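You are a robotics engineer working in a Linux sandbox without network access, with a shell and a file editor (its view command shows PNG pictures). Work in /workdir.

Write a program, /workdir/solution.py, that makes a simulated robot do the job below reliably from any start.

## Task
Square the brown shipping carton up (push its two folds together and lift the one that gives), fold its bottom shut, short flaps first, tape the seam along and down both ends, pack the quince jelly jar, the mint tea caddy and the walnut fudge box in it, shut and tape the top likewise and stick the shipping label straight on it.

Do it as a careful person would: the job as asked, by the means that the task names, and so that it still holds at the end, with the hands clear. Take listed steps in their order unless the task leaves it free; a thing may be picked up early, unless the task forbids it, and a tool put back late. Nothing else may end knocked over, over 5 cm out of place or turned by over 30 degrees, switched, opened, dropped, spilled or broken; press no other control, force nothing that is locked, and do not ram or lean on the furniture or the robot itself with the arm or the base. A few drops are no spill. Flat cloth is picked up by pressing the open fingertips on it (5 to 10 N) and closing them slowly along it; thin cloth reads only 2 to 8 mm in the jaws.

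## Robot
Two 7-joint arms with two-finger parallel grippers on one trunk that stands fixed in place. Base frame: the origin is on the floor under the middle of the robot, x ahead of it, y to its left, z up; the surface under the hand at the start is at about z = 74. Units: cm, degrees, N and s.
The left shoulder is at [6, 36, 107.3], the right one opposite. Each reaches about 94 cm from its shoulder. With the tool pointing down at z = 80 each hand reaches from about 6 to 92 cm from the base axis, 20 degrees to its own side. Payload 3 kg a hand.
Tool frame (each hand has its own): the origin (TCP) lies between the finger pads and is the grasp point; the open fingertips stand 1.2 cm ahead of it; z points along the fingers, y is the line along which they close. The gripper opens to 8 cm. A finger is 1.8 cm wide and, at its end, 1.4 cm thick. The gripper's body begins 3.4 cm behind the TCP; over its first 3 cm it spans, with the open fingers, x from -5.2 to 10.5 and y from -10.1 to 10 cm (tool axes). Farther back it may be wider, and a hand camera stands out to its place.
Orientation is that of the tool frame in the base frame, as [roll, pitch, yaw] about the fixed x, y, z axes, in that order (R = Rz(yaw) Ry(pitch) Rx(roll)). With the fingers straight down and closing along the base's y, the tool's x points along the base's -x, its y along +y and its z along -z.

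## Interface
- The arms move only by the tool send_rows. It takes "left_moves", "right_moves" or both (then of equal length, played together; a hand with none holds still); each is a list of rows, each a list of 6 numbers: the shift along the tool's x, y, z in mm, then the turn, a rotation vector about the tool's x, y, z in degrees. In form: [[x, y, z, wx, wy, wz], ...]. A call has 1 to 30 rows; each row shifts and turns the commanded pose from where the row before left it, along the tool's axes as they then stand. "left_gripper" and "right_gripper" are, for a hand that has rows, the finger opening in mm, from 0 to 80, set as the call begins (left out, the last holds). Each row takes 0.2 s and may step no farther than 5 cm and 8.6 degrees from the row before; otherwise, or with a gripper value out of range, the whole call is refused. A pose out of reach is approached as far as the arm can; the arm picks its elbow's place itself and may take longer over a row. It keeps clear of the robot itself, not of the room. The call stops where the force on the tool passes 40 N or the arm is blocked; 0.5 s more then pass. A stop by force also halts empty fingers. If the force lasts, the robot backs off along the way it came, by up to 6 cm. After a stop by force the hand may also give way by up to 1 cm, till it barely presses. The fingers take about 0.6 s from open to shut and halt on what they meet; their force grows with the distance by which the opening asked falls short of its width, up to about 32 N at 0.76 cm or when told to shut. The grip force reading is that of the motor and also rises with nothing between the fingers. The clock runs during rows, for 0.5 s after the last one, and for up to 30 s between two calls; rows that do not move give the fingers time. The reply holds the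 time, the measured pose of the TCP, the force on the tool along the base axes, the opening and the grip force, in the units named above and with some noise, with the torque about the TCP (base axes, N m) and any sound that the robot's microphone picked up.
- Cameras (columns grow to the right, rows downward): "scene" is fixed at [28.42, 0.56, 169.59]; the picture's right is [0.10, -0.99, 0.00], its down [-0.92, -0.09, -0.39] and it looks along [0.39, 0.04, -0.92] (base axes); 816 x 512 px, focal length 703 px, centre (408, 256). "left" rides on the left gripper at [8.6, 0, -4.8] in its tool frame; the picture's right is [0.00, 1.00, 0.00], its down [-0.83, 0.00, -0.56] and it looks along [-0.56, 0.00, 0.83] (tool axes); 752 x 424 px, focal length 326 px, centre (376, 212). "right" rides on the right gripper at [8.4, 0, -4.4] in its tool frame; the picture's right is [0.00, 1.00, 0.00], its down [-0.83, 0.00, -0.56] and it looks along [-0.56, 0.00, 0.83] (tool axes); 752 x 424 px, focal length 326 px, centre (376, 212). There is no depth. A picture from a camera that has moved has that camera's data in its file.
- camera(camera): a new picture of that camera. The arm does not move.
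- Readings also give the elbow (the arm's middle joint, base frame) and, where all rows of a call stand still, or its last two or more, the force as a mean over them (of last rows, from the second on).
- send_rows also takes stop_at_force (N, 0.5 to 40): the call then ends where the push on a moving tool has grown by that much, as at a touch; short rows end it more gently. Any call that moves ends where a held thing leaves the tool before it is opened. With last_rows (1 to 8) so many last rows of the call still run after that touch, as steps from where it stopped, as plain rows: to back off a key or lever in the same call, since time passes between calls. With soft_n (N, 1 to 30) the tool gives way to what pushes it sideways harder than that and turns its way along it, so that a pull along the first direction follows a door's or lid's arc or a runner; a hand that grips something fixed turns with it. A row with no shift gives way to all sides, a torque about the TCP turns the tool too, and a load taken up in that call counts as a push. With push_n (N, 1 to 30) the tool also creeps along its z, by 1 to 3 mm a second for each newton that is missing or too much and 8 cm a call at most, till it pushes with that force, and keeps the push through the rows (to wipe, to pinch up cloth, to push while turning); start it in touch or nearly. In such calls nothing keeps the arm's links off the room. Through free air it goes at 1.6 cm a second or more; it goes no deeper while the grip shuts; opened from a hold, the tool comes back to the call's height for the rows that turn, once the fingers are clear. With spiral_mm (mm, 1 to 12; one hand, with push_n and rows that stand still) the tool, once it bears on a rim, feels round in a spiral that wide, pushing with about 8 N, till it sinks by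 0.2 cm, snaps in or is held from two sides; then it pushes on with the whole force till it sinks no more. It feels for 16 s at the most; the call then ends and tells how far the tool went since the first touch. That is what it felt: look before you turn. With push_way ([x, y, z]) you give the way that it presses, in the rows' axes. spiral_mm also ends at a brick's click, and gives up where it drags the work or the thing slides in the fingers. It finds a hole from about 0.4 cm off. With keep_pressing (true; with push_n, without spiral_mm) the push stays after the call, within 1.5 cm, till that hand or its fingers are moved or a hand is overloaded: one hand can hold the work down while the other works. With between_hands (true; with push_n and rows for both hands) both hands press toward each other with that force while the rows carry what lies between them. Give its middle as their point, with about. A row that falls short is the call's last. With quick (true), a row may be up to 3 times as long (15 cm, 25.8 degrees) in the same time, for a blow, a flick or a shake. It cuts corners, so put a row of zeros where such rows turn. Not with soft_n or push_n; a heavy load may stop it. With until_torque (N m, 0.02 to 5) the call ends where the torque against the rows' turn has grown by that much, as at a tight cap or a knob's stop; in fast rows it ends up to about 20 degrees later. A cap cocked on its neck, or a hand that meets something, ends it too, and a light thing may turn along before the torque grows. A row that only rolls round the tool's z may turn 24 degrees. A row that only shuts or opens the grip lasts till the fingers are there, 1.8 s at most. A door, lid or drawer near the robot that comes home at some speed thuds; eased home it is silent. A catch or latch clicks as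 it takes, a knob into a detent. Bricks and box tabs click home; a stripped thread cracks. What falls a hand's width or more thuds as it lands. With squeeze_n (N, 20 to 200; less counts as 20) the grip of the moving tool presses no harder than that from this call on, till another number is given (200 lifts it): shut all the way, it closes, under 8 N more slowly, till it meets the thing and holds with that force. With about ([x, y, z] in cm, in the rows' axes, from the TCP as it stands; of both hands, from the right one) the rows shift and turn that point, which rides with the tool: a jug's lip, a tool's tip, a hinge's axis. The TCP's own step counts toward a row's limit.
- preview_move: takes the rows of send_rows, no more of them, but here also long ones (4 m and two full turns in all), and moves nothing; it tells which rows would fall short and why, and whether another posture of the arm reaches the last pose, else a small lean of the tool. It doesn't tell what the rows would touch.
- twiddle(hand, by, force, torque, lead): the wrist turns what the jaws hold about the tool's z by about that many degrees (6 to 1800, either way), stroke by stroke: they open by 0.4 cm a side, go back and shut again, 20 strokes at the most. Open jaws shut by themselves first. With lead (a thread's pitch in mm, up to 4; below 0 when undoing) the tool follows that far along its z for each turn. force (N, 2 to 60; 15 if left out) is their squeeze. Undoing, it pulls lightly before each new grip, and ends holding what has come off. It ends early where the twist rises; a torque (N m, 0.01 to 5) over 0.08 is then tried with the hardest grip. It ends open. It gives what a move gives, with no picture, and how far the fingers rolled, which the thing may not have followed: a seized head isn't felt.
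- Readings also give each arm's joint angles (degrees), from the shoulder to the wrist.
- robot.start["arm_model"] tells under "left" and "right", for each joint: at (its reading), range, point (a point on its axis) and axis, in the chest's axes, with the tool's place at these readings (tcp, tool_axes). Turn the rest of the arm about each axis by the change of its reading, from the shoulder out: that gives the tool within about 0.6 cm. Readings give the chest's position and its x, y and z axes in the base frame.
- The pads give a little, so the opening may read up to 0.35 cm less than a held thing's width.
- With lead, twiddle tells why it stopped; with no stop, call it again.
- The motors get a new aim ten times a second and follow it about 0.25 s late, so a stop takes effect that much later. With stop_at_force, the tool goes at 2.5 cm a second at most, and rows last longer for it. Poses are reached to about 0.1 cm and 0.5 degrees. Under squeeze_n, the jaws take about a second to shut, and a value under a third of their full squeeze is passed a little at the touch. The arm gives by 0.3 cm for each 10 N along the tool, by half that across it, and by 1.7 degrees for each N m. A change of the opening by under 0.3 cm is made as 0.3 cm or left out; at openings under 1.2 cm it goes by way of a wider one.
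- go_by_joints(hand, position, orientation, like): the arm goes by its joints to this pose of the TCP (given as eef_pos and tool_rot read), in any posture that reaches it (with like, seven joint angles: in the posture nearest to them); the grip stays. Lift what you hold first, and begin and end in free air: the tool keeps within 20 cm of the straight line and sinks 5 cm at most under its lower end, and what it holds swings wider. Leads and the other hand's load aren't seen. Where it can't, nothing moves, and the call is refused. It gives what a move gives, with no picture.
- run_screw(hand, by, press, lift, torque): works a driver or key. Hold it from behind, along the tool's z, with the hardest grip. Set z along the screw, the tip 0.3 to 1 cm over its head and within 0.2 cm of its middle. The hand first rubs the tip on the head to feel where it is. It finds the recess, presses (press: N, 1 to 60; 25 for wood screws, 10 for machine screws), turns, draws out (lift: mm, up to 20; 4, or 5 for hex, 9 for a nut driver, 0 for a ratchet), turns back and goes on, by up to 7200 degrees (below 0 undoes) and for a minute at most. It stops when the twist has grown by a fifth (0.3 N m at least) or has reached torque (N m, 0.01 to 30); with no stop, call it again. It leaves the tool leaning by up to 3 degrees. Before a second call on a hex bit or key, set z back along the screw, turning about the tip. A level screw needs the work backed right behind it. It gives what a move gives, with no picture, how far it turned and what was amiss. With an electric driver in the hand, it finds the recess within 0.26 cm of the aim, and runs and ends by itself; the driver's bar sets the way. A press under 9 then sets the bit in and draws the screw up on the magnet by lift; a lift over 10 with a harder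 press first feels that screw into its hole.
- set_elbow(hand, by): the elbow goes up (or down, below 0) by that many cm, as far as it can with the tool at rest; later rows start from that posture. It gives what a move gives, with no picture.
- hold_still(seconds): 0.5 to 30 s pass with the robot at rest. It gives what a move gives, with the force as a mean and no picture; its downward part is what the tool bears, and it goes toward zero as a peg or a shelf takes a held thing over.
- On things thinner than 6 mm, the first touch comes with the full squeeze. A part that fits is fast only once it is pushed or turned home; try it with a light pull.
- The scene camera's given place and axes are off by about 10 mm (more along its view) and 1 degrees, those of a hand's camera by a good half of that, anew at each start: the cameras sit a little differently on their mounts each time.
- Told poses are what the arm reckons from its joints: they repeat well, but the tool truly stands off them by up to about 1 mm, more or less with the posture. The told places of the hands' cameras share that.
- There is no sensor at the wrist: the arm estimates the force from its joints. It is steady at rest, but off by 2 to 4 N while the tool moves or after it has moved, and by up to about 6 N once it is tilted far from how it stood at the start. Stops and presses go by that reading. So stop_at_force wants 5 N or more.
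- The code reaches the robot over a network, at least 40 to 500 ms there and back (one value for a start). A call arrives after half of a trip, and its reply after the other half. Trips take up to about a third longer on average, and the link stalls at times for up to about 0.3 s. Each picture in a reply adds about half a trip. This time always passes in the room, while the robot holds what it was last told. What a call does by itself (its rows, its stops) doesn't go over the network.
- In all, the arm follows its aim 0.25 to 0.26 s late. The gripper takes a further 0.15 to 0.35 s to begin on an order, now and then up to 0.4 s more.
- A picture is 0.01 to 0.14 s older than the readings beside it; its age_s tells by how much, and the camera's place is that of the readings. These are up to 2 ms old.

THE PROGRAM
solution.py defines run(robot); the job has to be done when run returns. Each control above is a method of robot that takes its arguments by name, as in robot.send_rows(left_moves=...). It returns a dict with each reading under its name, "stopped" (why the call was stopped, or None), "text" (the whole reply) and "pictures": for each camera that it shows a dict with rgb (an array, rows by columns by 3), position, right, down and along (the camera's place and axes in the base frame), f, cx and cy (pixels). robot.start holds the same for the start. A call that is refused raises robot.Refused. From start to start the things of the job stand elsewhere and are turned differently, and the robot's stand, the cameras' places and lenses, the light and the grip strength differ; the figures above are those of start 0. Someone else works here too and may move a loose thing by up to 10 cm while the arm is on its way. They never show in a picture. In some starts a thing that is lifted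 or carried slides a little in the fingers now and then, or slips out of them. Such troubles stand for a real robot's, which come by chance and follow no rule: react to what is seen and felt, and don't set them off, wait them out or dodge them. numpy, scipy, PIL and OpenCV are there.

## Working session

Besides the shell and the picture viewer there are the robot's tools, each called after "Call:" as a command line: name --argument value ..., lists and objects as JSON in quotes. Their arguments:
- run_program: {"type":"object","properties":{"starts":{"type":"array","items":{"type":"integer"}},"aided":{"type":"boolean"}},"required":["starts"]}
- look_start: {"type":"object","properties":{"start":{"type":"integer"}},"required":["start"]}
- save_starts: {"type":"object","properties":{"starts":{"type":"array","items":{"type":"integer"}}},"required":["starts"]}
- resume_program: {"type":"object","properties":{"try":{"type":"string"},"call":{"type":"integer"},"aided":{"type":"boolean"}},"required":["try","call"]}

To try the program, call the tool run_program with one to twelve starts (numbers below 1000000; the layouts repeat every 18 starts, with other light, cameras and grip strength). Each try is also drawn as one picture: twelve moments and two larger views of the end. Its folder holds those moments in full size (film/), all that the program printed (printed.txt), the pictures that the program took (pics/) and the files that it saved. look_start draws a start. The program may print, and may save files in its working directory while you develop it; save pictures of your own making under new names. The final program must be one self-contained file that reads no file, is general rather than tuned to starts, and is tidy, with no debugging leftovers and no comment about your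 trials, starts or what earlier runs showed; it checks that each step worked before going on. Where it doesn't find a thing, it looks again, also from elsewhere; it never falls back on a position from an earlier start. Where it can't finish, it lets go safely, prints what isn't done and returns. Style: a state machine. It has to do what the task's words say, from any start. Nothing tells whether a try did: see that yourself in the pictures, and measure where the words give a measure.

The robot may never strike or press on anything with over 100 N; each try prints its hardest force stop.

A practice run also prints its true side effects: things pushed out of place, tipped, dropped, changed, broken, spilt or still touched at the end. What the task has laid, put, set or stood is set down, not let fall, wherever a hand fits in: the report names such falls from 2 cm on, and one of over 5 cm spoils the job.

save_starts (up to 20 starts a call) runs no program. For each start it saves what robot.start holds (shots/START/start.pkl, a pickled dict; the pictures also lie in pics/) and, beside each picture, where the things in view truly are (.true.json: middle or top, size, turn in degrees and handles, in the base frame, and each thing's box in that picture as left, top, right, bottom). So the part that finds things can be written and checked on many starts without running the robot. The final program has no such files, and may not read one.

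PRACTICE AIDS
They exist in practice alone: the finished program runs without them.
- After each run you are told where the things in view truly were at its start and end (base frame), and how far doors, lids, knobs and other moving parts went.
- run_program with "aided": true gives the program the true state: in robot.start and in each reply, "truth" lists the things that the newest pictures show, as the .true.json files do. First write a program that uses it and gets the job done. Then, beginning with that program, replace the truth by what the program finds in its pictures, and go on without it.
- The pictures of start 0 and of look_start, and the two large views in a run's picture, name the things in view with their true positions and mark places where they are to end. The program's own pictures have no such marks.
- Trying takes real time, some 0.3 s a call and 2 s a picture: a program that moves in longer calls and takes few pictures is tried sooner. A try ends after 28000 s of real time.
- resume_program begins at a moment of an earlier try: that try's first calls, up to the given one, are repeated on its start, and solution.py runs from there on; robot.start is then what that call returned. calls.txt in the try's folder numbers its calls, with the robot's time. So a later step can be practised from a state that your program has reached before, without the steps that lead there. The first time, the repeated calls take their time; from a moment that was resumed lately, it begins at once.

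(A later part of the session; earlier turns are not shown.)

Call:
run_program --starts '[37,38,39,40,42,43,47,48,49,52]' --aided true

```text
start 37: the program ran to its end; ended at 1051 s after 380 calls; force stops 0; side effects: none; picture: runs/072_start37/film.png
truly, at the start (base frame, cm): brown shipping carton middle [69.2, 1.5, 74.2], turned -90.0 degrees; quince jelly jar middle [58.8, 23.1, 78.7], turned -93.0 degrees; brown shipping carton inside top [64.7, 1.5, 81.8], turned -90.0 degrees; mint tea caddy middle [68.3, 22.7, 78.9], turned -93.0 degrees; walnut fudge box middle [77.8, 22.2, 77.2], turned -93.0 degrees; shipping label middle [79.1, -33.8, 82.7], turned -95.0 degrees; gift board middle [68.3, 22.7, 74.6], turned -93.0 degrees; brown shipping carton back bottom flap middle [60.3, -13.5, 75.1], turned to 0.0 degrees (shut 90.0, open 0.0); brown shipping carton back wall middle [69.2, -13.5, 75.1], turned to 178.0 degrees (shut 90.0, open 0.0); brown shipping carton left bottom flap middle [60.7, 5.0, 74.8], turned to 0.0 degrees (shut 90.0, open 0.0); label feeder middle [81.7, -34.0, 78.9], turned -95.0 degrees; brown shipping carton left wall middle [69.2, 5.0, 74.8], turned to 2.0 degrees (shut 90.0, open 0.0); red tape gun middle [69.6, -45.3, 78.1], turned -5.0 degrees; brown shipping carton back top flap middle [78.1, -13.5, 75.1], turned to 0.0 degrees (shut 90.0, open 0.0); brown shipping carton front bottom flap middle [60.3, 1.5, 74.2], turned to 0.0 degrees (shut 90.0, open 0.0); mailing board middle [71.5, -40.3, 74.6], turned -95.0 degrees
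truly, at the end (base frame, cm): brown shipping carton middle [64.9, -13.5, 79.2], turned 172.0 degrees; shipping label middle [65.0, -9.6, 84.5], turned -97.0 degrees; brown shipping carton front top flap middle [65.4, -9.8, 84.3], turned to 90.3 degrees (shut 90.0, open 0.0); red tape gun middle [68.9, -45.4, 78.1], turned -5.0 degrees; brown shipping carton right top flap middle [58.5, -4.8, 83.9], turned to 90.0 degrees (shut 90.0, open 0.0); gift board middle [68.3, 22.7, 74.6], turned -93.0 degrees; mailing board middle [71.5, -40.3, 74.6], turned -95.0 degrees; brown shipping carton left top flap middle [73.0, -7.0, 83.8], turned to 91.6 degrees (shut 90.0, open 0.0)
truly, parts that move: brown shipping carton back bottom flap turns from 90 (shut) to 0 (open) degrees: 0 at the start, -1.4 to 90.4 on the way, 90 at the end; brown shipping carton back wall turns from 90 (shut) to 0 (open) degrees: 178 at the start, 45 to 178 on the way, 91.3 at the end; brown shipping carton left bottom flap turns from 90 (shut) to 0 (open) degrees: 0 at the start, -1.5 to 150.3 on the way, 89.7 at the end; brown shipping carton left wall turns from 90 (shut) to 0 (open) degrees: 2 at the start, 2 to 135 on the way, 88.7 at the end; brown shipping carton back top flap turns from 90 (shut) to 0 (open) degrees: 0 at the start, -122.1 to 90.3 on the way, 90.3 at the end; brown shipping carton front bottom flap turns from 90 (shut) to 0 (open) degrees: 0 at the start, -2.1 to 90.3 on the way, 90 at the end; brown shipping carton right bottom flap turns from 90 (shut) to 0 (open) degrees: -0 at the start, -0 to 155.3 on the way, 89.8 at the end; brown shipping carton right wall turns from 90 (shut) to 0 (open) degrees: 2 at the start, 2 to 135 on the way, 88.7 at the end
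label -0.3,-3.9 0.6
The carton is packed, taped and labelled.

start 38: the program ran to its end; ended at 771 s after 341 calls; force stops 0; side effects: pc gun is still touched; picture: runs/072_start38/film.png
truly, at the start (base frame, cm): brown shipping carton middle [69.2, 1.5, 74.2], turned -90.0 degrees; quince jelly jar middle [80.8, 21.1, 78.7], turned 69.0 degrees; brown shipping carton inside top [64.7, 1.5, 81.8], turned -90.0 degrees; mint tea caddy middle [71.9, 24.6, 78.9], turned 69.0 degrees; walnut fudge box middle [63.1, 28.0, 77.2], turned 69.0 degrees; shipping label middle [79.1, -34.9, 82.7], turned -98.0 degrees; brown shipping carton back bottom flap middle [60.3, -13.5, 75.1], turned to 0.0 degrees (shut 90.0, open 0.0); brown shipping carton back wall middle [69.2, -13.5, 75.1], turned to 178.0 degrees (shut 90.0, open 0.0); brown shipping carton back top flap middle [78.1, -13.5, 75.1], turned to 0.0 degrees (shut 90.0, open 0.0); mailing board middle [71.2, -41.1, 74.6], turned -98.0 degrees; label feeder middle [81.7, -35.3, 78.9], turned -98.0 degrees; red tape gun middle [69.0, -46.0, 78.1], turned -8.0 degrees; brown shipping carton front bottom flap middle [60.3, 1.5, 74.2], turned to 0.0 degrees (shut 90.0, open 0.0); brown shipping carton left bottom flap middle [60.7, 5.0, 74.8], turned to 0.0 degrees (shut 90.0, open 0.0); brown shipping carton left wall middle [69.2, 5.0, 74.8], turned to 2.0 degrees (shut 90.0, open 0.0); brown shipping carton front top flap middle [78.1, 1.5, 74.2], turned to 0.0 degrees (shut 90.0, open 0.0)
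truly, at the end (base frame, cm): brown shipping carton middle [59.7, -10.3, 15.5], turned 127.0 degrees; quince jelly jar middle [80.8, 21.1, 78.7], turned 69.0 degrees; brown shipping carton inside top [56.2, -13.0, 7.9], turned 127.0 degrees; mint tea caddy middle [71.9, 24.6, 78.9], turned 69.0 degrees; walnut fudge box middle [63.1, 28.0, 77.2], turned 69.0 degrees; shipping label middle [79.1, -34.9, 82.7], turned -98.0 degrees; red tape gun middle [54.5, -14.0, 107.5], turned -83.0 degrees; laundry lamp switch middle [69.0, 56.6, 110.1], turned to 12.0 degrees (shut -12.0, open 12.0); gift board middle [71.9, 24.6, 74.6], turned 69.0 degrees
truly, parts that move: brown shipping carton back bottom flap turns from 90 (shut) to 0 (open) degrees: 0 at the start, -1.4 to 90.4 on the way, 90.4 at the end; brown shipping carton back wall turns from 90 (shut) to 0 (open) degrees: 178 at the start, 45 to 178 on the way, 92.6 at the end; brown shipping carton back top flap turns from 90 (shut) to 0 (open) degrees: 0 at the start, 0 to 1.9 on the way, 0.5 at the end; brown shipping carton front bottom flap turns from 90 (shut) to 0 (open) degrees: 0 at the start, -2.2 to 90.4 on the way, 90.4 at the end; brown shipping carton left bottom flap turns from 90 (shut) to 0 (open) degrees: 0 at the start, -1.1 to 151.4 on the way, 91.1 at the end; brown shipping carton left wall turns from 90 (shut) to 0 (open) degrees: 2 at the start, 2 to 135 on the way, 87.4 at the end; brown shipping carton front top flap turns from 90 (shut) to 0 (open) degrees: 0 at the start, -0.1 to 1.8 on the way, 1.6 at the end; brown shipping carton right bottom flap turns from 90 (shut) to 0 (open) degrees: -0 at the start, -0 to 153.7 on the way, 92.4 at the end
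? roller #101 [-16.93717363  -3.3          6.32999613]
! tape #118 the tape did not take hold on the far end
? roller #145 [-17.05        -3.3          2.26069394]
! tape #162 the tape did not take hold on the far end
? roller #189 [-16.91        -3.3          6.38990189]
! tape #206 the tape did not take hold on the far end
? roller #233 [-16.94715348  -3.3          6.4595113 ]
! tape #250 the tape did not take hold on the far end
! tape #317 a pose was out of reach
! return_gun #323 a pose was out of reach
! return_gun #329 a pose was out of reach
! return_gun #335 a pose was out of reach
! return_gun #341 a pose was out of reach
Not done: taping the bottom, packing the gifts, shutting the top, taping the top, sticking the label on. Last trouble: a pose was out of reach.

start 39: the program ran to its end; ended at 818 s after 323 calls; force stops 5, the hardest at 43 N; side effects: none; picture: runs/072_start39/film.png
truly, at the start (base frame, cm): brown shipping carton middle [64.2, 6.5, 74.2], turned -90.0 degrees; quince jelly jar middle [54.6, 26.0, 78.7], turned -83.0 degrees; brown shipping carton inside top [59.7, 6.5, 81.8], turned -90.0 degrees; mint tea caddy middle [64.0, 27.2, 78.9], turned -83.0 degrees; walnut fudge box middle [73.5, 28.5, 77.2], turned -83.0 degrees; shipping label middle [73.0, -29.9, 82.7], turned -100.0 degrees; gift board middle [64.0, 27.2, 74.6], turned -83.0 degrees; brown shipping carton back wall middle [64.2, -8.5, 75.1], turned to 178.0 degrees (shut 90.0, open 0.0); brown shipping carton back bottom flap middle [55.3, -8.5, 75.1], turned to 0.0 degrees (shut 90.0, open 0.0); brown shipping carton back top flap middle [73.1, -8.5, 75.1], turned to 0.0 degrees (shut 90.0, open 0.0); label feeder middle [75.5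, -30.3, 78.9], turned -100.0 degrees; brown shipping carton left wall middle [64.2, 10.0, 74.8], turned to 2.0 degrees (shut 90.0, open 0.0); brown shipping carton left bottom flap middle [55.7, 10.0, 74.8], turned to 0.0 degrees (shut 90.0, open 0.0); brown shipping carton left top flap middle [72.7, 10.0, 74.8], turned to 0.0 degrees (shut 90.0, open 0.0); brown shipping carton front bottom flap middle [55.3, 6.5, 74.2], turned to 0.0 degrees (shut 90.0, open 0.0); mailing board middle [64.9, -35.8, 74.6], turned -100.0 degrees
truly, at the end (base frame, cm): brown shipping carton middle [59.6, 6.5, 86.6], turned -180.0 degrees; quince jelly jar middle [54.6, 26.0, 78.7], turned -83.0 degrees; brown shipping carton inside top [59.6, -1.1, 91.1], turned -180.0 degrees; mint tea caddy middle [64.0, 27.2, 78.9], turned -83.0 degrees; walnut fudge box middle [73.5, 28.5, 77.2], turned -83.0 degrees; shipping label middle [73.0, -29.9, 82.7], turned -100.0 degrees; brown shipping carton back bottom flap middle [59.0, -5.0, 91.7], turned to 90.4 degrees (shut 90.0, open 0.0); brown shipping carton back wall middle [59.0, -8.8, 86.6], turned to 92.6 degrees (shut 90.0, open 0.0); red tape gun middle [61.6, -40.5, 78.1], turned -9.0 degrees; brown shipping carton front bottom flap middle [59.6, 2.7, 91.7], turned to 90.4 degrees (shut 90.0, open 0.0); brown shipping carton right bottom flap middle [51.9, -1.3, 91.1], turned to 93.4 degrees (shut 90.0, open 0.0); mailing board middle [64.9, -35.8, 74.6], turned -100.0 degrees; gift board middle [64.0, 27.2, 74.6], turned -83.0 degrees; label feeder middle [75.5, -30.3, 78.9], turned -100.0 degrees; brown shipping carton left bottom flap middle [66.7, -1.0, 91.1], turned to 92.8 degrees (shut 90.0, open 0.0); brown shipping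 carton right wall middle [48.1, -1.2, 86.6], turned to 87.4 degrees (shut 90.0, open 0.0)
truly, parts that move: brown shipping carton back wall turns from 90 (shut) to 0 (open) degrees: 178 at the start, 45 to 178 on the way, 92.6 at the end; brown shipping carton back bottom flap turns from 90 (shut) to 0 (open) degrees: 0 at the start, -1.5 to 90.4 on the way, 90.4 at the end; brown shipping carton back top flap turns from 90 (shut) to 0 (open) degrees: 0 at the start, 0 to 2.1 on the way, 0.2 at the end; brown shipping carton left wall turns from 90 (shut) to 0 (open) degrees: 2 at the start, 2 to 135 on the way, 87.4 at the end; brown shipping carton left bottom flap turns from 90 (shut) to 0 (open) degrees: 0 at the start, -1.5 to 153.2 on the way, 92.8 at the end; brown shipping carton left top flap turns from 90 (shut) to 0 (open) degrees: 0 at the start, 0 to 0 on the way, 0 at the end; brown shipping carton front bottom flap turns from 90 (shut) to 0 (open) degrees: 0 at the start, -2.1 to 90.4 on the way, 90.4 at the end; brown shipping carton right bottom flap turns from 90 (shut) to 0 (open) degrees: -0 at the start, -0 to 154.2 on the way, 93.4 at the end
! tape #123 stopped in row 13 (right hand): the force on the tool passed its limit at 41 N (the readin
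? carton check_tape #138 ST 59.7,-1.0 y-0.4 s88 40,73,137,70/0,0,0,0 sh0.66 t1  TRUE ST 59.6,-1.0 y0.1 s87 93,90,93,90/0,1,0,1
? carton fold_long_flaps #141 ST 59.7,-1.0 y-0.4 s88 40,48,133,70/0,0,0,0 sh0.65 t1  TRUE ST 59.6,-1.0 y0.1 s87 93,90,93,90/0,1,0,1
? carton tape #152 ST 59.5,-1.0 y-0.0 s88 40,45,133,71/0,0,0,0 sh0.68 t0  TRUE ST 59.6,-1.0 y0.1 s87 93,90,93,90/0,0,0,1
! tape #169 stopped in row 13 (right hand): the force on the tool passed its limit at 43 N (the readin
? carton check_tape #184 ST 59.5,-1.0 y-0.5 s88 40,73,-4,70/0,0,0,0 sh0.66 t1  TRUE ST 59.5,-1.1 y-0.1 s87 93,90,93,90/0,1,0,1
? carton fold_long_flaps #187 ST 59.5,-1.0 y-0.4 s88 40,73,-4,70/0,0,0,0 sh0.67 t1  TRUE ST 59.5,-1.1 y-0.1 s87 93,90,93,90/0,1,0,1
? carton tape #198 ST 59.4,-1.0 y-0.3 s89 40,80,-4,70/0,0,0,0 sh0.70 t0  TRUE ST 59.5,-1.1 y-0.1 s87 93,90,93,90/0,0,0,1
! tape #215 stopped in row 14 (right hand): the force on the tool passed its limit at 42 N (the readin
? carton check_tape #230 ST 59.5,-1.2 y-0.3 s88 40,73,-5,70/0,0,0,0 sh0.63 t1  TRUE ST 59.5,-1.3 y0.0 s87 93,90,93,90/0,-0,0,1
? carton fold_long_flaps #233 ST 59.5,-1.2 y-0.2 s88 40,73,-4,70/0,0,0,0 sh0.64 t1  TRUE ST 59.5,-1.3 y0.0 s87 93,90,93,90/0,-0,0,1
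? carton tape #244 ST 59.4,-1.2 y0.2 s88 40,54,-4,70/0,0,0,0 sh0.70 t0  TRUE ST 59.5,-1.3 y0.1 s87 93,90,93,90/0,0,0,1
! tape #261 stopped in row 14 (right hand): the force on the tool passed its limit at 42 N (the readin
? carton check_tape #276 ST 59.4,-1.2 y-0.1 s89 39,48,-4,70/0,0,0,0 sh0.65 t1  TRUE ST 59.4,-1.2 y0.1 s87 93,90,93,90/0,0,0,1
? carton fold_long_flaps #279 ST 59.5,-1.2 y-0.1 s88 40,47,-5,70/0,0,0,0 sh0.62 t2  TRUE ST 59.4,-1.2 y0.1 s87 93,90,93,90/0,0,0,1
? carton tape #290 ST 59.4,-1.2 y0.2 s88 40,46,-5,70/0,0,0,0 sh0.69 t0  TRUE ST 59.4,-1.2 y0.1 s87 93,90,93,90/0,0,0,1
! tape #307 stopped in row 15 (right hand): the force on the tool passed its limit at 42 N (the readin
? carton check_tape #322 ST 59.3,-1.2 y-0.2 s88 39,48,-4,70/0,0,0,0 sh0.67 t1  TRUE ST 59.3,-1.1 y0.2 s87 93,90,93,90/0,1,0,0
Not done: taping the bottom, packing the gifts, shutting the top, taping the top, sticking the label on. Last trouble: stopped in row 15 (right hand): the force on the tool passed its limit at 42 N (the readings are from after the stop); the commanded pose is now the measured one.

start 40: the program ran to its end; ended at 1169 s after 427 calls; force stops 1, the hardest at 44 N; side effects: none; picture: runs/072_start40/film.png
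truly, at the start (base frame, cm): brown shipping carton middle [64.2, 11.5, 74.2], turned -90.0 degrees; quince jelly jar middle [54.5, 29.8, 78.7], turned -80.0 degrees; brown shipping carton inside top [59.7, 11.5, 81.8], turned -90.0 degrees; mint tea caddy middle [63.9, 31.3, 78.9], turned -80.0 degrees; walnut fudge box middle [73.2, 32.9, 77.2], turned -80.0 degrees; shipping label middle [73.3, -22.8, 82.7], turned -86.0 degrees; brown shipping carton back bottom flap middle [55.3, -3.5, 75.1], turned to 0.0 degrees (shut 90.0, open 0.0); gift board middle [63.9, 31.3, 74.6], turned -80.0 degrees; brown shipping carton front bottom flap middle [55.3, 11.5, 74.2], turned to 0.0 degrees (shut 90.0, open 0.0); brown shipping carton back wall middle [64.2, -3.5, 75.1], turned to 178.0 degrees (shut 90.0, open 0.0); brown shipping carton left bottom flap middle [55.7, 15.0, 74.8], turned to 0.0 degrees (shut 90.0, open 0.0); brown shipping carton left wall middle [64.2, 15.0, 74.8], turned to 2.0 degrees (shut 90.0, open 0.0); brown shipping carton left top flap middle [72.7, 15.0, 74.8], turned to 0.0 degrees (shut 90.0, open 0.0); brown shipping carton back top flap middle [73.1, -3.5, 75.1], turned to 0.0 degrees (shut 90.0, open 0.0)
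truly, at the end (base frame, cm): brown shipping carton middle [60.7, -3.1, 79.2], turned 179.0 degrees; shipping label middle [61.0, 0.7, 84.5], turned -91.0 degrees; red tape gun middle [65.0, -35.9, 78.1], turned 4.0 degrees; brown shipping carton back top flap middle [60.6, 8.5, 84.3], turned to 90.3 degrees (shut 90.0, open 0.0); gift board middle [63.9, 31.3, 74.6], turned -80.0 degrees; brown shipping carton back wall middle [60.7, 12.3, 79.2], turned to 91.5 degrees (shut 90.0, open 0.0); brown shipping carton right top flap middle [53.3, 4.9, 83.9], turned to 90.0 degrees (shut 90.0, open 0.0); mailing board middle [67.0, -30.4, 74.6], turned -86.0 degrees; label feeder middle [76.1, -22.6, 78.9], turned -86.0 degrees; brown shipping carton left top flap middle [68.0, 4.4, 83.8], turned to 91.4 degrees (shut 90.0, open 0.0); brown shipping carton right wall middle [49.5, 4.9, 79.2], turned to 88.5 degrees (shut 90.0, open 0.0); brown shipping carton front top flap middle [60.8, 0.8, 84.3], turned to 90.3 degrees (shut 90.0, open 0.0)
truly, parts that move: brown shipping carton back bottom flap turns from 90 (shut) to 0 (open) degrees: 0 at the start, -1.4 to 90.5 on the way, 90 at the end; brown shipping carton front bottom flap turns from 90 (shut) to 0 (open) degrees: 0 at the start, -2.1 to 90.4 on the way, 90 at the end; brown shipping carton back wall turns from 90 (shut) to 0 (open) degrees: 178 at the start, 45 to 178 on the way, 91.5 at the end; brown shipping carton left bottom flap turns from 90 (shut) to 0 (open) degrees: 0 at the start, -1.1 to 152.9 on the way, 89.7 at the end; brown shipping carton left wall turns from 90 (shut) to 0 (open) degrees: 2 at the start, 2 to 135 on the way, 88.5 at the end; brown shipping carton left top flap turns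 from 90 (shut) to 0 (open) degrees: 0 at the start, -2.5 to 151.1 on the way, 91.4 at the end; brown shipping carton back top flap turns from 90 (shut) to 0 (open) degrees: 0 at the start, -121 to 90.3 on the way, 90.3 at the end; brown shipping carton right bottom flap turns from 90 (shut) to 0 (open) degrees: -0 at the start, -0 to 149.3 on the way, 89.8 at the end
! tape #119 stopped in row 15 (right hand): the force on the tool passed its limit at 44 N (the readin
? carton check_tape #134 ST 59.2,4.5 y-0.4 s89 95,72,94,70/0,0,0,0 sh0.67 t1  TRUE ST 59.4,4.3 y0.2 s88 93,90,94,90/0,-0,0,2
? carton fold_long_flaps #137 ST 59.2,4.5 y-0.5 s89 95,72,95,69/0,0,0,0 sh0.71 t1  TRUE ST 59.4,4.3 y0.2 s88 93,90,94,90/0,-0,0,2
? carton tape #148 ST 59.3,4.5 y-0.2 s89 95,71,94,70/0,0,0,0 sh0.69 t0  TRUE ST 59.4,4.3 y0.2 s88 93,90,94,90/0,0,0,2
label 0.4,-4.0 -0.2
The carton is packed, taped and labelled.

start 42: the program ran to its end; ended at 1236 s after 439 calls; force stops 1, the hardest at 41 N; side effects: none; picture: runs/072_start42/film.png
truly, at the start (base frame, cm): brown shipping carton middle [69.2, 1.5, 74.2], turned -90.0 degrees; quince jelly jar middle [60.0, 26.1, 78.7], turned -101.0 degrees; brown shipping carton inside top [64.7, 1.5, 81.8], turned -90.0 degrees; mint tea caddy middle [69.3, 24.3, 78.9], turned -101.0 degrees; walnut fudge box middle [78.6, 22.5, 77.2], turned -101.0 degrees; shipping label middle [77.7, -34.9, 82.7], turned -90.0 degrees; gift board middle [69.3, 24.3, 74.6], turned -101.0 degrees; brown shipping carton back bottom flap middle [60.3, -13.5, 75.1], turned to 0.0 degrees (shut 90.0, open 0.0); brown shipping carton left bottom flap middle [60.7, 5.0, 74.8], turned to 0.0 degrees (shut 90.0, open 0.0);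 brown shipping carton front bottom flap middle [60.3, 1.5, 74.2], turned to 0.0 degrees (shut 90.0, open 0.0); brown shipping carton left wall middle [69.2, 5.0, 74.8], turned to 2.0 degrees (shut 90.0, open 0.0); brown shipping carton back wall middle [69.2, -13.5, 75.1], turned to 178.0 degrees (shut 90.0, open 0.0); brown shipping carton left top flap middle [77.7, 5.0, 74.8], turned to 0.0 degrees (shut 90.0, open 0.0); brown shipping carton back top flap middle [78.1, -13.5, 75.1], turned to 0.0 degrees (shut 90.0, open 0.0); brown shipping carton front top flap middle [78.1, 1.5, 74.2], turned to 0.0 degrees (shut 90.0, open 0.0)
truly, at the end (base frame, cm): brown shipping carton middle [65.1, -13.5, 79.2], turned 173.0 degrees; shipping label middle [65.5, -9.4, 84.5], turned -96.0 degrees; brown shipping carton front top flap middle [65.5, -9.7, 84.3], turned to 90.3 degrees (shut 90.0, open 0.0); brown shipping carton right top flap middle [58.5, -4.9, 83.9], turned to 90.0 degrees (shut 90.0, open 0.0); red tape gun middle [68.4, -47.0, 78.1], turned -1.0 degrees; gift board middle [69.3, 24.3, 74.6], turned -101.0 degrees; mailing board middle [70.8, -42.0, 74.6], turned -90.0 degrees; label feeder middle [80.5, -34.9, 78.9], turned -90.0 degrees; brown shipping carton right wall middle [54.7, -4.5, 79.2], turned to 88.5 degrees (shut 90.0, open 0.0)
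truly, parts that move: brown shipping carton back bottom flap turns from 90 (shut) to 0 (open) degrees: 0 at the start, -0.9 to 90.3 on the way, 90 at the end; brown shipping carton left bottom flap turns from 90 (shut) to 0 (open) degrees: 0 at the start, 0 to 145.3 on the way, 89.7 at the end; brown shipping carton front bottom flap turns from 90 (shut) to 0 (open) degrees: 0 at the start, -1.9 to 90.3 on the way, 90 at the end; brown shipping carton left wall turns from 90 (shut) to 0 (open) degrees: 2 at the start, 2 to 135 on the way, 88.5 at the end; brown shipping carton back wall turns from 90 (shut) to 0 (open) degrees: 178 at the start, 45 to 178 on the way, 91.5 at the end; brown shipping carton left top flap turns from 90 (shut) to 0 (open) degrees: 0 at the start, -0.1 to 154.1 on the way, 93.3 at the end; brown shipping carton back top flap turns from 90 (shut) to 0 (open) degrees: 0 at the start, -120.6 to 90.3 on the way, 90.3 at the end; brown shipping carton front top flap turns from 90 (shut) to 0 (open) degrees: 0 at the start, -119.4 to 90.3 on the way, 90.3 at the end
! tape #323 stopped in row 15 (right hand): the force on the tool passed its limit at 41 N (the readin
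? carton check_tape #339 ST 63.8,-5.6 y-5.1 s92 84,72,82,32/90,90,90,90 sh0.78 t1  TRUE ST 63.9,-5.7 y-5.5 s92 93,90,90,90/90,90,90,90
? carton fold_long_flaps #342 ST 63.9,-5.6 y-5.1 s92 85,72,82,34/90,90,90,90 sh0.78 t1  TRUE ST 63.9,-5.7 y-5.5 s92 93,90,90,90/90,90,90,90
? carton fold_long_flaps #352 ST 63.8,-5.6 y-5.1 s92 83,72,86,71/90,90,90,90 sh0.82 t1  TRUE ST 63.9,-5.7 y-5.5 s92 93,90,90,90/90,90,90,90
? carton tape #363 ST 63.7,-5.5 y-5.0 s92 84,78,80,70/90,90,90,90 sh0.87 t0  TRUE ST 64.0,-5.6 y-5.5 s92 93,90,90,90/90,90,90,90
label -0.0,-3.7 0.8
The carton is packed, taped and labelled.

start 43: the program ran to its end; ended at 1117 s after 432 calls; force stops 1, the hardest at 42 N; side effects: none; picture: runs/072_start43/film.png
truly, at the start (base frame, cm): brown shipping carton middle [64.2, -3.5, 74.2], turned -90.0 degrees; quince jelly jar middle [55.7, 24.4, 78.7], turned -115.0 degrees; brown shipping carton inside top [59.7, -3.5, 81.8], turned -90.0 degrees; mint tea caddy middle [64.3, 20.4, 78.9], turned -115.0 degrees; walnut fudge box middle [72.9, 16.4, 77.2], turned -115.0 degrees; shipping label middle [70.2, -37.4, 82.7], turned -84.0 degrees; brown shipping carton back bottom flap middle [55.3, -18.5, 75.1], turned to 0.0 degrees (shut 90.0, open 0.0); brown shipping carton back wall middle [64.2, -18.5, 75.1], turned to 178.0 degrees (shut 90.0, open 0.0); brown shipping carton back top flap middle [73.1, -18.5, 75.1], turned to 0.0 degrees (shut 90.0, open 0.0); brown shipping carton front bottom flap middle [55.3, -3.5, 74.2], turned to 0.0 degrees (shut 90.0, open 0.0); brown shipping carton left bottom flap middle [55.7, 0.0, 74.8], turned to 0.0 degrees (shut 90.0, open 0.0); label feeder middle [72.8, -37.1,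 78.9], turned -84.0 degrees; brown shipping carton left wall middle [64.2, 0.0, 74.8], turned to 2.0 degrees (shut 90.0, open 0.0); brown shipping carton front top flap middle [73.1, -3.5, 74.2], turned to 0.0 degrees (shut 90.0, open 0.0); gift board middle [64.3, 20.4, 74.6], turned -115.0 degrees; brown shipping carton left top flap middle [72.7, 0.0, 74.8], turned to 0.0 degrees (shut 90.0, open 0.0)
truly, at the end (base frame, cm): brown shipping carton middle [61.2, -18.7, 79.2], turned 178.0 degrees; shipping label middle [61.4, -14.9, 84.5], turned -92.0 degrees; brown shipping carton front top flap middle [61.4, -14.9, 84.3], turned to 90.3 degrees (shut 90.0, open 0.0); brown shipping carton right top flap middle [54.0, -10.7, 83.9], turned to 90.0 degrees (shut 90.0, open 0.0); label feeder middle [73.0, -37.1, 78.9], turned -85.0 degrees; brown shipping carton back top flap middle [61.3, -7.1, 84.3], turned to 90.3 degrees (shut 90.0, open 0.0); brown shipping carton left top flap middle [68.7, -11.3, 83.8], turned to 92.0 degrees (shut 90.0, open 0.0); red tape gun middle [62.7, -50.6, 78.1], turned 6.0 degrees; brown shipping carton right wall middle [50.1, -10.6, 79.2], turned to 88.6 degrees (shut 90.0, open 0.0); mailing board middle [64.1, -45.1, 74.6], turned -85.0 degrees; gift board middle [64.3, 20.4, 74.6], turned -115.0 degrees
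truly, parts that move: brown shipping carton back bottom flap turns from 90 (shut) to 0 (open) degrees: 0 at the start, -1.1 to 90.5 on the way, 90 at the end; brown shipping carton back wall turns from 90 (shut) to 0 (open) degrees: 178 at the start, 45 to 178 on the way, 91.4 at the end; brown shipping carton back top flap turns from 90 (shut) to 0 (open) degrees: 0 at the start, -120.7 to 90.3 on the way, 90.3 at the end; brown shipping carton front bottom flap turns from 90 (shut) to 0 (open) degrees: 0 at the start, -2.2 to 90.4 on the way, 90 at the end; brown shipping carton left bottom flap turns from 90 (shut) to 0 (open) degrees: 0 at the start, -1.2 to 148.5 on the way, 89.7 at the end; brown shipping carton left wall turns from 90 (shut) to 0 (open) degrees: 2 at the start, 2 to 135 on the way, 88.6 at the end; brown shipping carton front top flap turns from 90 (shut) to 0 (open) degrees: 0 at the start, -120.3 to 90.3 on the way, 90.3 at the end; brown shipping carton left top flap turns from 90 (shut) to 0 (open) degrees: 0 at the start, -0.5 to 152 on the way, 92 at the end
! tape #124 stopped in row 15 (right hand): the force on the tool passed its limit at 42 N (the readin
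? carton check_tape #139 ST 60.5,-11.6 y1.0 s88 41,70,102,71/0,0,0,0 sh0.72 t1  TRUE ST 60.5,-11.4 y0.8 s88 92,90,96,90/0,-0,0,1
? carton fold_long_flaps #142 ST 60.5,-11.6 y0.9 s88 79,71,82,71/0,0,0,0 sh0.76 t1  TRUE ST 60.5,-11.4 y0.8 s88 92,90,96,90/0,-0,0,1
? carton tape #153 ST 60.4,-11.5 y1.2 s89 80,54,83,82/0,0,0,0 sh0.85 t0  TRUE ST 60.5,-11.4 y0.8 s88 92,90,96,90/0,-0,0,1
label 0.2,-3.8 0.2
The carton is packed, taped and labelled.

start 47: the program ran to its end; ended at 1089 s after 427 calls; force stops 1, the hardest at 41 N; side effects: none; picture: runs/072_start47/film.png
truly, at the start (base frame, cm): brown shipping carton middle [69.2, 1.5, 74.2], turned -90.0 degrees; quince jelly jar middle [59.3, 26.9, 78.7], turned -101.0 degrees; brown shipping carton inside top [64.7, 1.5, 81.8], turned -90.0 degrees; mint tea caddy middle [68.6, 25.1, 78.9], turned -101.0 degrees; walnut fudge box middle [77.9, 23.3, 77.2], turned -101.0 degrees; shipping label middle [77.7, -32.0, 82.7], turned -84.0 degrees; brown shipping carton back bottom flap middle [60.3, -13.5, 75.1], turned to 0.0 degrees (shut 90.0, open 0.0); gift board middle [68.6, 25.1, 74.6], turned -101.0 degrees; brown shipping carton back wall middle [69.2, -13.5, 75.1], turned to 178.0 degrees (shut 90.0, open 0.0); brown shipping carton front bottom flap middle [60.3, 1.5, 74.2], turned to 0.0 degrees (shut 90.0, open 0.0); brown shipping carton left bottom flap middle [60.7, 5.0, 74.8], turned to 0.0 degrees (shut 90.0, open 0.0); brown shipping carton left wall middle [69.2, 5.0, 74.8], turned to 2.0 degrees (shut 90.0, open 0.0); brown shipping carton back top flap middle [78.1, -13.5, 75.1], turned to 0.0 degrees (shut 90.0, open 0.0)
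truly, at the end (base frame, cm): brown shipping carton middle [64.7, -13.6, 79.2], turned 172.0 degrees; shipping label middle [65.1, -9.9, 84.5], turned -98.0 degrees; brown shipping carton front top flap middle [65.2, -9.8, 84.3], turned to 90.3 degrees (shut 90.0, open 0.0); brown shipping carton right top flap middle [58.3, -4.8, 83.9], turned to 90.0 degrees (shut 90.0, open 0.0); red tape gun middle [70.0, -45.3, 78.1], turned 6.0 degrees; gift board middle [68.6, 25.1, 74.6], turned -101.0 degrees; mailing board middle [71.6, -39.7, 74.6], turned -85.0 degrees; label feeder middle [80.4, -31.7, 78.9], turned -85.0 degrees; brown shipping carton left top flap middle [72.9, -7.1, 83.9], turned to 90.2 degrees (shut 90.0, open 0.0); brown shipping carton right wall middle [54.5, -4.4, 79.2], turned to 88.6 degrees (shut 90.0, open 0.0)
truly, parts that move: brown shipping carton back bottom flap turns from 90 (shut) to 0 (open) degrees: 0 at the start, -1.4 to 90.4 on the way, 90 at the end; brown shipping carton back wall turns from 90 (shut) to 0 (open) degrees: 178 at the start, 45 to 178 on the way, 91.4 at the end; brown shipping carton front bottom flap turns from 90 (shut) to 0 (open) degrees: 0 at the start, -2 to 90.3 on the way, 90 at the end; brown shipping carton left bottom flap turns from 90 (shut) to 0 (open) degrees: 0 at the start, -1.5 to 146.5 on the way, 89.7 at the end; brown shipping carton left wall turns from 90 (shut) to 0 (open) degrees: 2 at the start, 2 to 135 on the way, 88.6 at the end; brown shipping carton back top flap turns from 90 (shut) to 0 (open) degrees: 0 at the start, -121.1 to 90.3 on the way, 90.3 at the end; brown shipping carton right bottom flap turns from 90 (shut) to 0 (open) degrees: -0 at the start, -0 to 153.7 on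 the way, 89.8 at the end; brown shipping carton right wall turns from 90 (shut) to 0 (open) degrees: 2 at the start, 2 to 135 on the way, 88.6 at the end
! tape #122 stopped in row 16 (right hand): the force on the tool passed its limit at 41 N (the readin
? carton check_tape #137 ST 64.3,-6.2 y-5.7 s87 80,49,86,73/0,0,0,0 sh0.62 t1  TRUE ST 64.3,-5.9 y-6.6 s87 91,90,93,90/0,1,0,1
? carton fold_long_flaps #140 ST 64.3,-5.8 y-6.8 s88 81,73,87,68/0,0,0,0 sh0.72 t1  TRUE ST 64.3,-5.9 y-6.6 s87 91,90,93,90/0,1,0,1
? carton tape #151 ST 64.2,-5.9 y-6.2 s88 80,81,91,70/0,0,0,0 sh0.77 t0  TRUE ST 64.3,-5.9 y-6.6 s87 91,90,93,90/0,0,0,1
label -0.0,-3.9 -0.3
The carton is packed, taped and labelled.

start 48: the program ran to its end; ended at 1086 s after 398 calls; force stops 0; side effects: none; picture: runs/072_start48/film.png
truly, at the start (base frame, cm): brown shipping carton middle [64.2, 1.5, 74.2], turned -90.0 degrees; quince jelly jar middle [54.6, 23.6, 78.7], turned -88.0 degrees; brown shipping carton inside top [59.7, 1.5, 81.8], turned -90.0 degrees; mint tea caddy middle [64.1, 23.9, 78.9], turned -88.0 degrees; walnut fudge box middle [73.6, 24.3, 77.2], turned -88.0 degrees; shipping label middle [72.0, -34.3, 82.7], turned -94.0 degrees; brown shipping carton back bottom flap middle [55.3, -13.5, 75.1], turned to 0.0 degrees (shut 90.0, open 0.0); gift board middle [64.1, 24.0, 74.6], turned -88.0 degrees; brown shipping carton back wall middle [64.2, -13.5, 75.1], turned to 178.0 degrees (shut 90.0, open 0.0); brown shipping carton left bottom flap middle [55.7, 5.0, 74.8], turned to 0.0 degrees (shut 90.0, open 0.0); brown shipping carton front bottom flap middle [55.3, 1.5, 74.2], turned to 0.0 degrees (shut 90.0, open 0.0); brown shipping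 carton left wall middle [64.2, 5.0, 74.8], turned to 2.0 degrees (shut 90.0, open 0.0); brown shipping carton back top flap middle [73.1, -13.5, 75.1], turned to 0.0 degrees (shut 90.0, open 0.0); label feeder middle [74.6, -34.5, 78.9], turned -94.0 degrees; mailing board middle [64.5, -40.9, 74.6], turned -94.0 degrees; brown shipping carton left top flap middle [72.7, 5.0, 74.8], turned to 0.0 degrees (shut 90.0, open 0.0)
truly, at the end (base frame, cm): brown shipping carton middle [60.2, -13.4, 79.2], turned 179.0 degrees; shipping label middle [59.9, -9.5, 84.5], turned -91.0 degrees; brown shipping carton front top flap middle [60.2, -9.6, 84.3], turned to 90.3 degrees (shut 90.0, open 0.0); red tape gun middle [61.4, -46.0, 78.1], turned -2.0 degrees; brown shipping carton right top flap middle [52.8, -5.5, 83.9], turned to 90.0 degrees (shut 90.0, open 0.0); mailing board middle [64.5, -40.9, 74.6], turned -94.0 degrees; label feeder middle [74.6, -34.5, 78.9], turned -94.0 degrees; gift board middle [64.1, 23.9, 74.6], turned -88.0 degrees; brown shipping carton left top flap middle [67.5, -5.9, 83.9], turned to 90.3 degrees (shut 90.0, open 0.0); brown shipping carton back top flap middle [60.0, -1.8, 84.3], turned to 90.3 degrees (shut 90.0, open 0.0); brown shipping carton right wall middle [48.9, -5.5, 79.2], turned to 88.6 degrees (shut 90.0, open 0.0)
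truly, parts that move: brown shipping carton back bottom flap turns from 90 (shut) to 0 (open) degrees: 0 at the start, -1.4 to 90.5 on the way, 90 at the end; brown shipping carton back wall turns from 90 (shut) to 0 (open) degrees: 178 at the start, 45 to 178 on the way, 91.4 at the end; brown shipping carton left bottom flap turns from 90 (shut) to 0 (open) degrees: 0 at the start, -1.6 to 153 on the way, 89.7 at the end; brown shipping carton front bottom flap turns from 90 (shut) to 0 (open) degrees: 0 at the start, -2.1 to 90.4 on the way, 90 at the end; brown shipping carton left wall turns from 90 (shut) to 0 (open) degrees: 2 at the start, 2 to 135 on the way, 88.6 at the end; brown shipping carton back top flap turns from 90 (shut) to 0 (open) degrees: 0 at the start, -120.2 to 90.3 on the way, 90.3 at the end; brown shipping carton left top flap turns from 90 (shut) to 0 (open) degrees: 0 at the start, -1.5 to 149.1 on the way, 90.3 at the end; brown shipping carton right wall turns from 90 (shut) to 0 (open) degrees: 2 at the start, 2 to 135 on the way, 88.6 at the end
? roller #105 [-16.9089046   -3.3          0.80710291]
? roller #137 [-16.67549957  -3.3          1.49995864]
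! pick_gift #215 the fingers missed the caddy
label -0.2,-3.8 0.2
The carton is packed, taped and labelled.

start 49: the program ran to its end; ended at 1025 s after 398 calls; force stops 0; side effects: none; picture: runs/072_start49/film.png
truly, at the start (base frame, cm): brown shipping carton middle [69.2, 1.5, 74.2], turned -90.0 degrees; quince jelly jar middle [77.0, 20.5, 78.7], turned 76.0 degrees; brown shipping carton inside top [64.7, 1.5, 81.8], turned -90.0 degrees; mint tea caddy middle [67.8, 22.7, 78.9], turned 77.0 degrees; walnut fudge box middle [58.6, 24.9, 77.2], turned 76.0 degrees; shipping label middle [78.7, -33.5, 82.7], turned -87.0 degrees; gift board middle [67.8, 22.7, 74.6], turned 76.0 degrees; brown shipping carton left bottom flap middle [60.7, 5.0, 74.8], turned to 0.0 degrees (shut 90.0, open 0.0); brown shipping carton back bottom flap middle [60.3, -13.5, 75.1], turned to 0.0 degrees (shut 90.0, open 0.0); brown shipping carton back wall middle [69.2, -13.5, 75.1], turned to 178.0 degrees (shut 90.0, open 0.0); brown shipping carton front bottom flap middle [60.3, 1.5, 74.2], turned to 0.0 degrees (shut 90.0, open 0.0); label feeder middle [81.3, -33.4, 78.9], turned -87.0 degrees; brown shipping carton left wall middle [69.2, 5.0, 74.8], turned to 2.0 degrees (shut 90.0, open 0.0); red tape gun middle [70.8, -46.3, 78.1], turned 3.0 degrees; mailing board middle [72.0, -41.1, 74.6], turned -87.0 degrees; brown shipping carton back top flap middle [78.1, -13.5, 75.1], turned to 0.0 degrees (shut 90.0, open 0.0)
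truly, at the end (base frame, cm): brown shipping carton middle [64.9, -13.7, 79.2], turned 173.0 degrees; shipping label middle [65.4, -9.9, 84.5], turned -97.0 degrees; brown shipping carton front top flap middle [65.4, -9.9, 84.3], turned to 90.3 degrees (shut 90.0, open 0.0); brown shipping carton right top flap middle [58.3, -5.1, 83.9], turned to 90.0 degrees (shut 90.0, open 0.0); red tape gun middle [70.4, -46.5, 78.1], turned 3.0 degrees; gift board middle [67.8, 22.7, 74.6], turned 76.0 degrees; mailing board middle [72.2, -41.0, 74.6], turned -87.0 degrees; brown shipping carton right wall middle [54.5, -4.7, 79.2], turned to 88.5 degrees (shut 90.0, open 0.0); brown shipping carton left top flap middle [73.0, -7.0, 83.9], turned to 90.8 degrees (shut 90.0, open 0.0); brown shipping carton back top flap middle [65.9, -2.2, 84.3], turned to 90.3 degrees (shut 90.0, open 0.0)
truly, parts that move: brown shipping carton left bottom flap turns from 90 (shut) to 0 (open) degrees: 0 at the start, -1.4 to 150.1 on the way, 89.7 at the end; brown shipping carton back bottom flap turns from 90 (shut) to 0 (open) degrees: 0 at the start, -1.4 to 90.4 on the way, 90 at the end; brown shipping carton back wall turns from 90 (shut) to 0 (open) degrees: 178 at the start, 45 to 178 on the way, 91.5 at the end; brown shipping carton front bottom flap turns from 90 (shut) to 0 (open) degrees: 0 at the start, -2.1 to 90.3 on the way, 90 at the end; brown shipping carton left wall turns from 90 (shut) to 0 (open) degrees: 2 at the start, 2 to 135 on the way, 88.5 at the end; brown shipping carton back top flap turns from 90 (shut) to 0 (open) degrees: 0 at the start, -120.9 to 90.3 on the way, 90.3 at the end; brown shipping carton right bottom flap turns from 90 (shut) to 0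 (open) degrees: -0 at the start, -0 to 153.9 on the way, 89.8 at the end; brown shipping carton right wall turns from 90 (shut) to 0 (open) degrees: 2 at the start, 2 to 135 on the way, 88.5 at the end
! pick_gift #212 the fingers missed the caddy
label 0.2,-3.8 0.2
The carton is packed, taped and labelled.

start 52: the program ran to its end; ended at 989 s after 375 calls; force stops 0; side effects: none; picture: runs/072_start52/film.png
truly, at the start (base frame, cm): brown shipping carton middle [74.2, 6.5, 74.2], turned -90.0 degrees; quince jelly jar middle [64.3, 33.1, 78.7], turned -107.0 degrees; brown shipping carton inside top [69.7, 6.5, 81.8], turned -90.0 degrees; mint tea caddy middle [73.4, 30.2, 78.9], turned -107.0 degrees; walnut fudge box middle [82.4, 27.3, 77.2], turned -107.0 degrees; shipping label middle [84.0, -28.6, 82.7], turned -91.0 degrees; brown shipping carton back bottom flap middle [65.3, -8.5, 75.1], turned to 0.0 degrees (shut 90.0, open 0.0); gift board middle [73.4, 30.2, 74.6], turned -107.0 degrees; brown shipping carton left bottom flap middle [65.7, 10.0, 74.8], turned to 0.0 degrees (shut 90.0, open 0.0); brown shipping carton front bottom flap middle [65.3, 6.5, 74.2], turned to 0.0 degrees (shut 90.0, open 0.0); brown shipping carton back wall middle [74.2, -8.5, 75.1], turned to 178.0 degrees (shut 90.0, open 0.0); brown shipping carton left wall middle [74.2, 10.0, 74.8], turned to 2.0 degrees (shut 90.0, open 0.0)
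truly, at the end (base frame, cm): brown shipping carton middle [67.9, -8.3, 79.2], turned 159.0 degrees; shipping label middle [69.2, -4.8, 84.5], turned -111.0 degrees; red tape gun middle [74.6, -40.9, 78.1], turned -1.0 degrees; gift board middle [73.4, 30.2, 74.6], turned -107.0 degrees; brown shipping carton front top flap middle [69.3, -4.7, 84.3], turned to 90.3 degrees (shut 90.0, open 0.0)
truly, parts that move: brown shipping carton back bottom flap turns from 90 (shut) to 0 (open) degrees: 0 at the start, -1.4 to 90.4 on the way, 90 at the end; brown shipping carton left bottom flap turns from 90 (shut) to 0 (open) degrees: 0 at the start, -1.2 to 145.8 on the way, 89.7 at the end; brown shipping carton front bottom flap turns from 90 (shut) to 0 (open) degrees: 0 at the start, -2.1 to 90.3 on the way, 90 at the end; brown shipping carton back wall turns from 90 (shut) to 0 (open) degrees: 178 at the start, 45 to 178 on the way, 91.5 at the end; brown shipping carton left wall turns from 90 (shut) to 0 (open) degrees: 2 at the start, 2 to 135 on the way, 88.5 at the end; brown shipping carton right bottom flap turns from 90 (shut) to 0 (open) degrees: -0 at the start, -0 to 156.5 on the way, 89.7 at the end; brown shipping carton right wall turns from 90 (shut) to 0 (open) degrees: 2 at the start, 2 to 135 on the way, 88.5 at the end; brown shipping carton left top flap turns from 90 (shut) to 0 (open) degrees: 0 at the start, -0.5 to 148.6 on the way, 90 at the end
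label 0.0,-3.9 -0.2
The carton is packed, taped and labelled.
```

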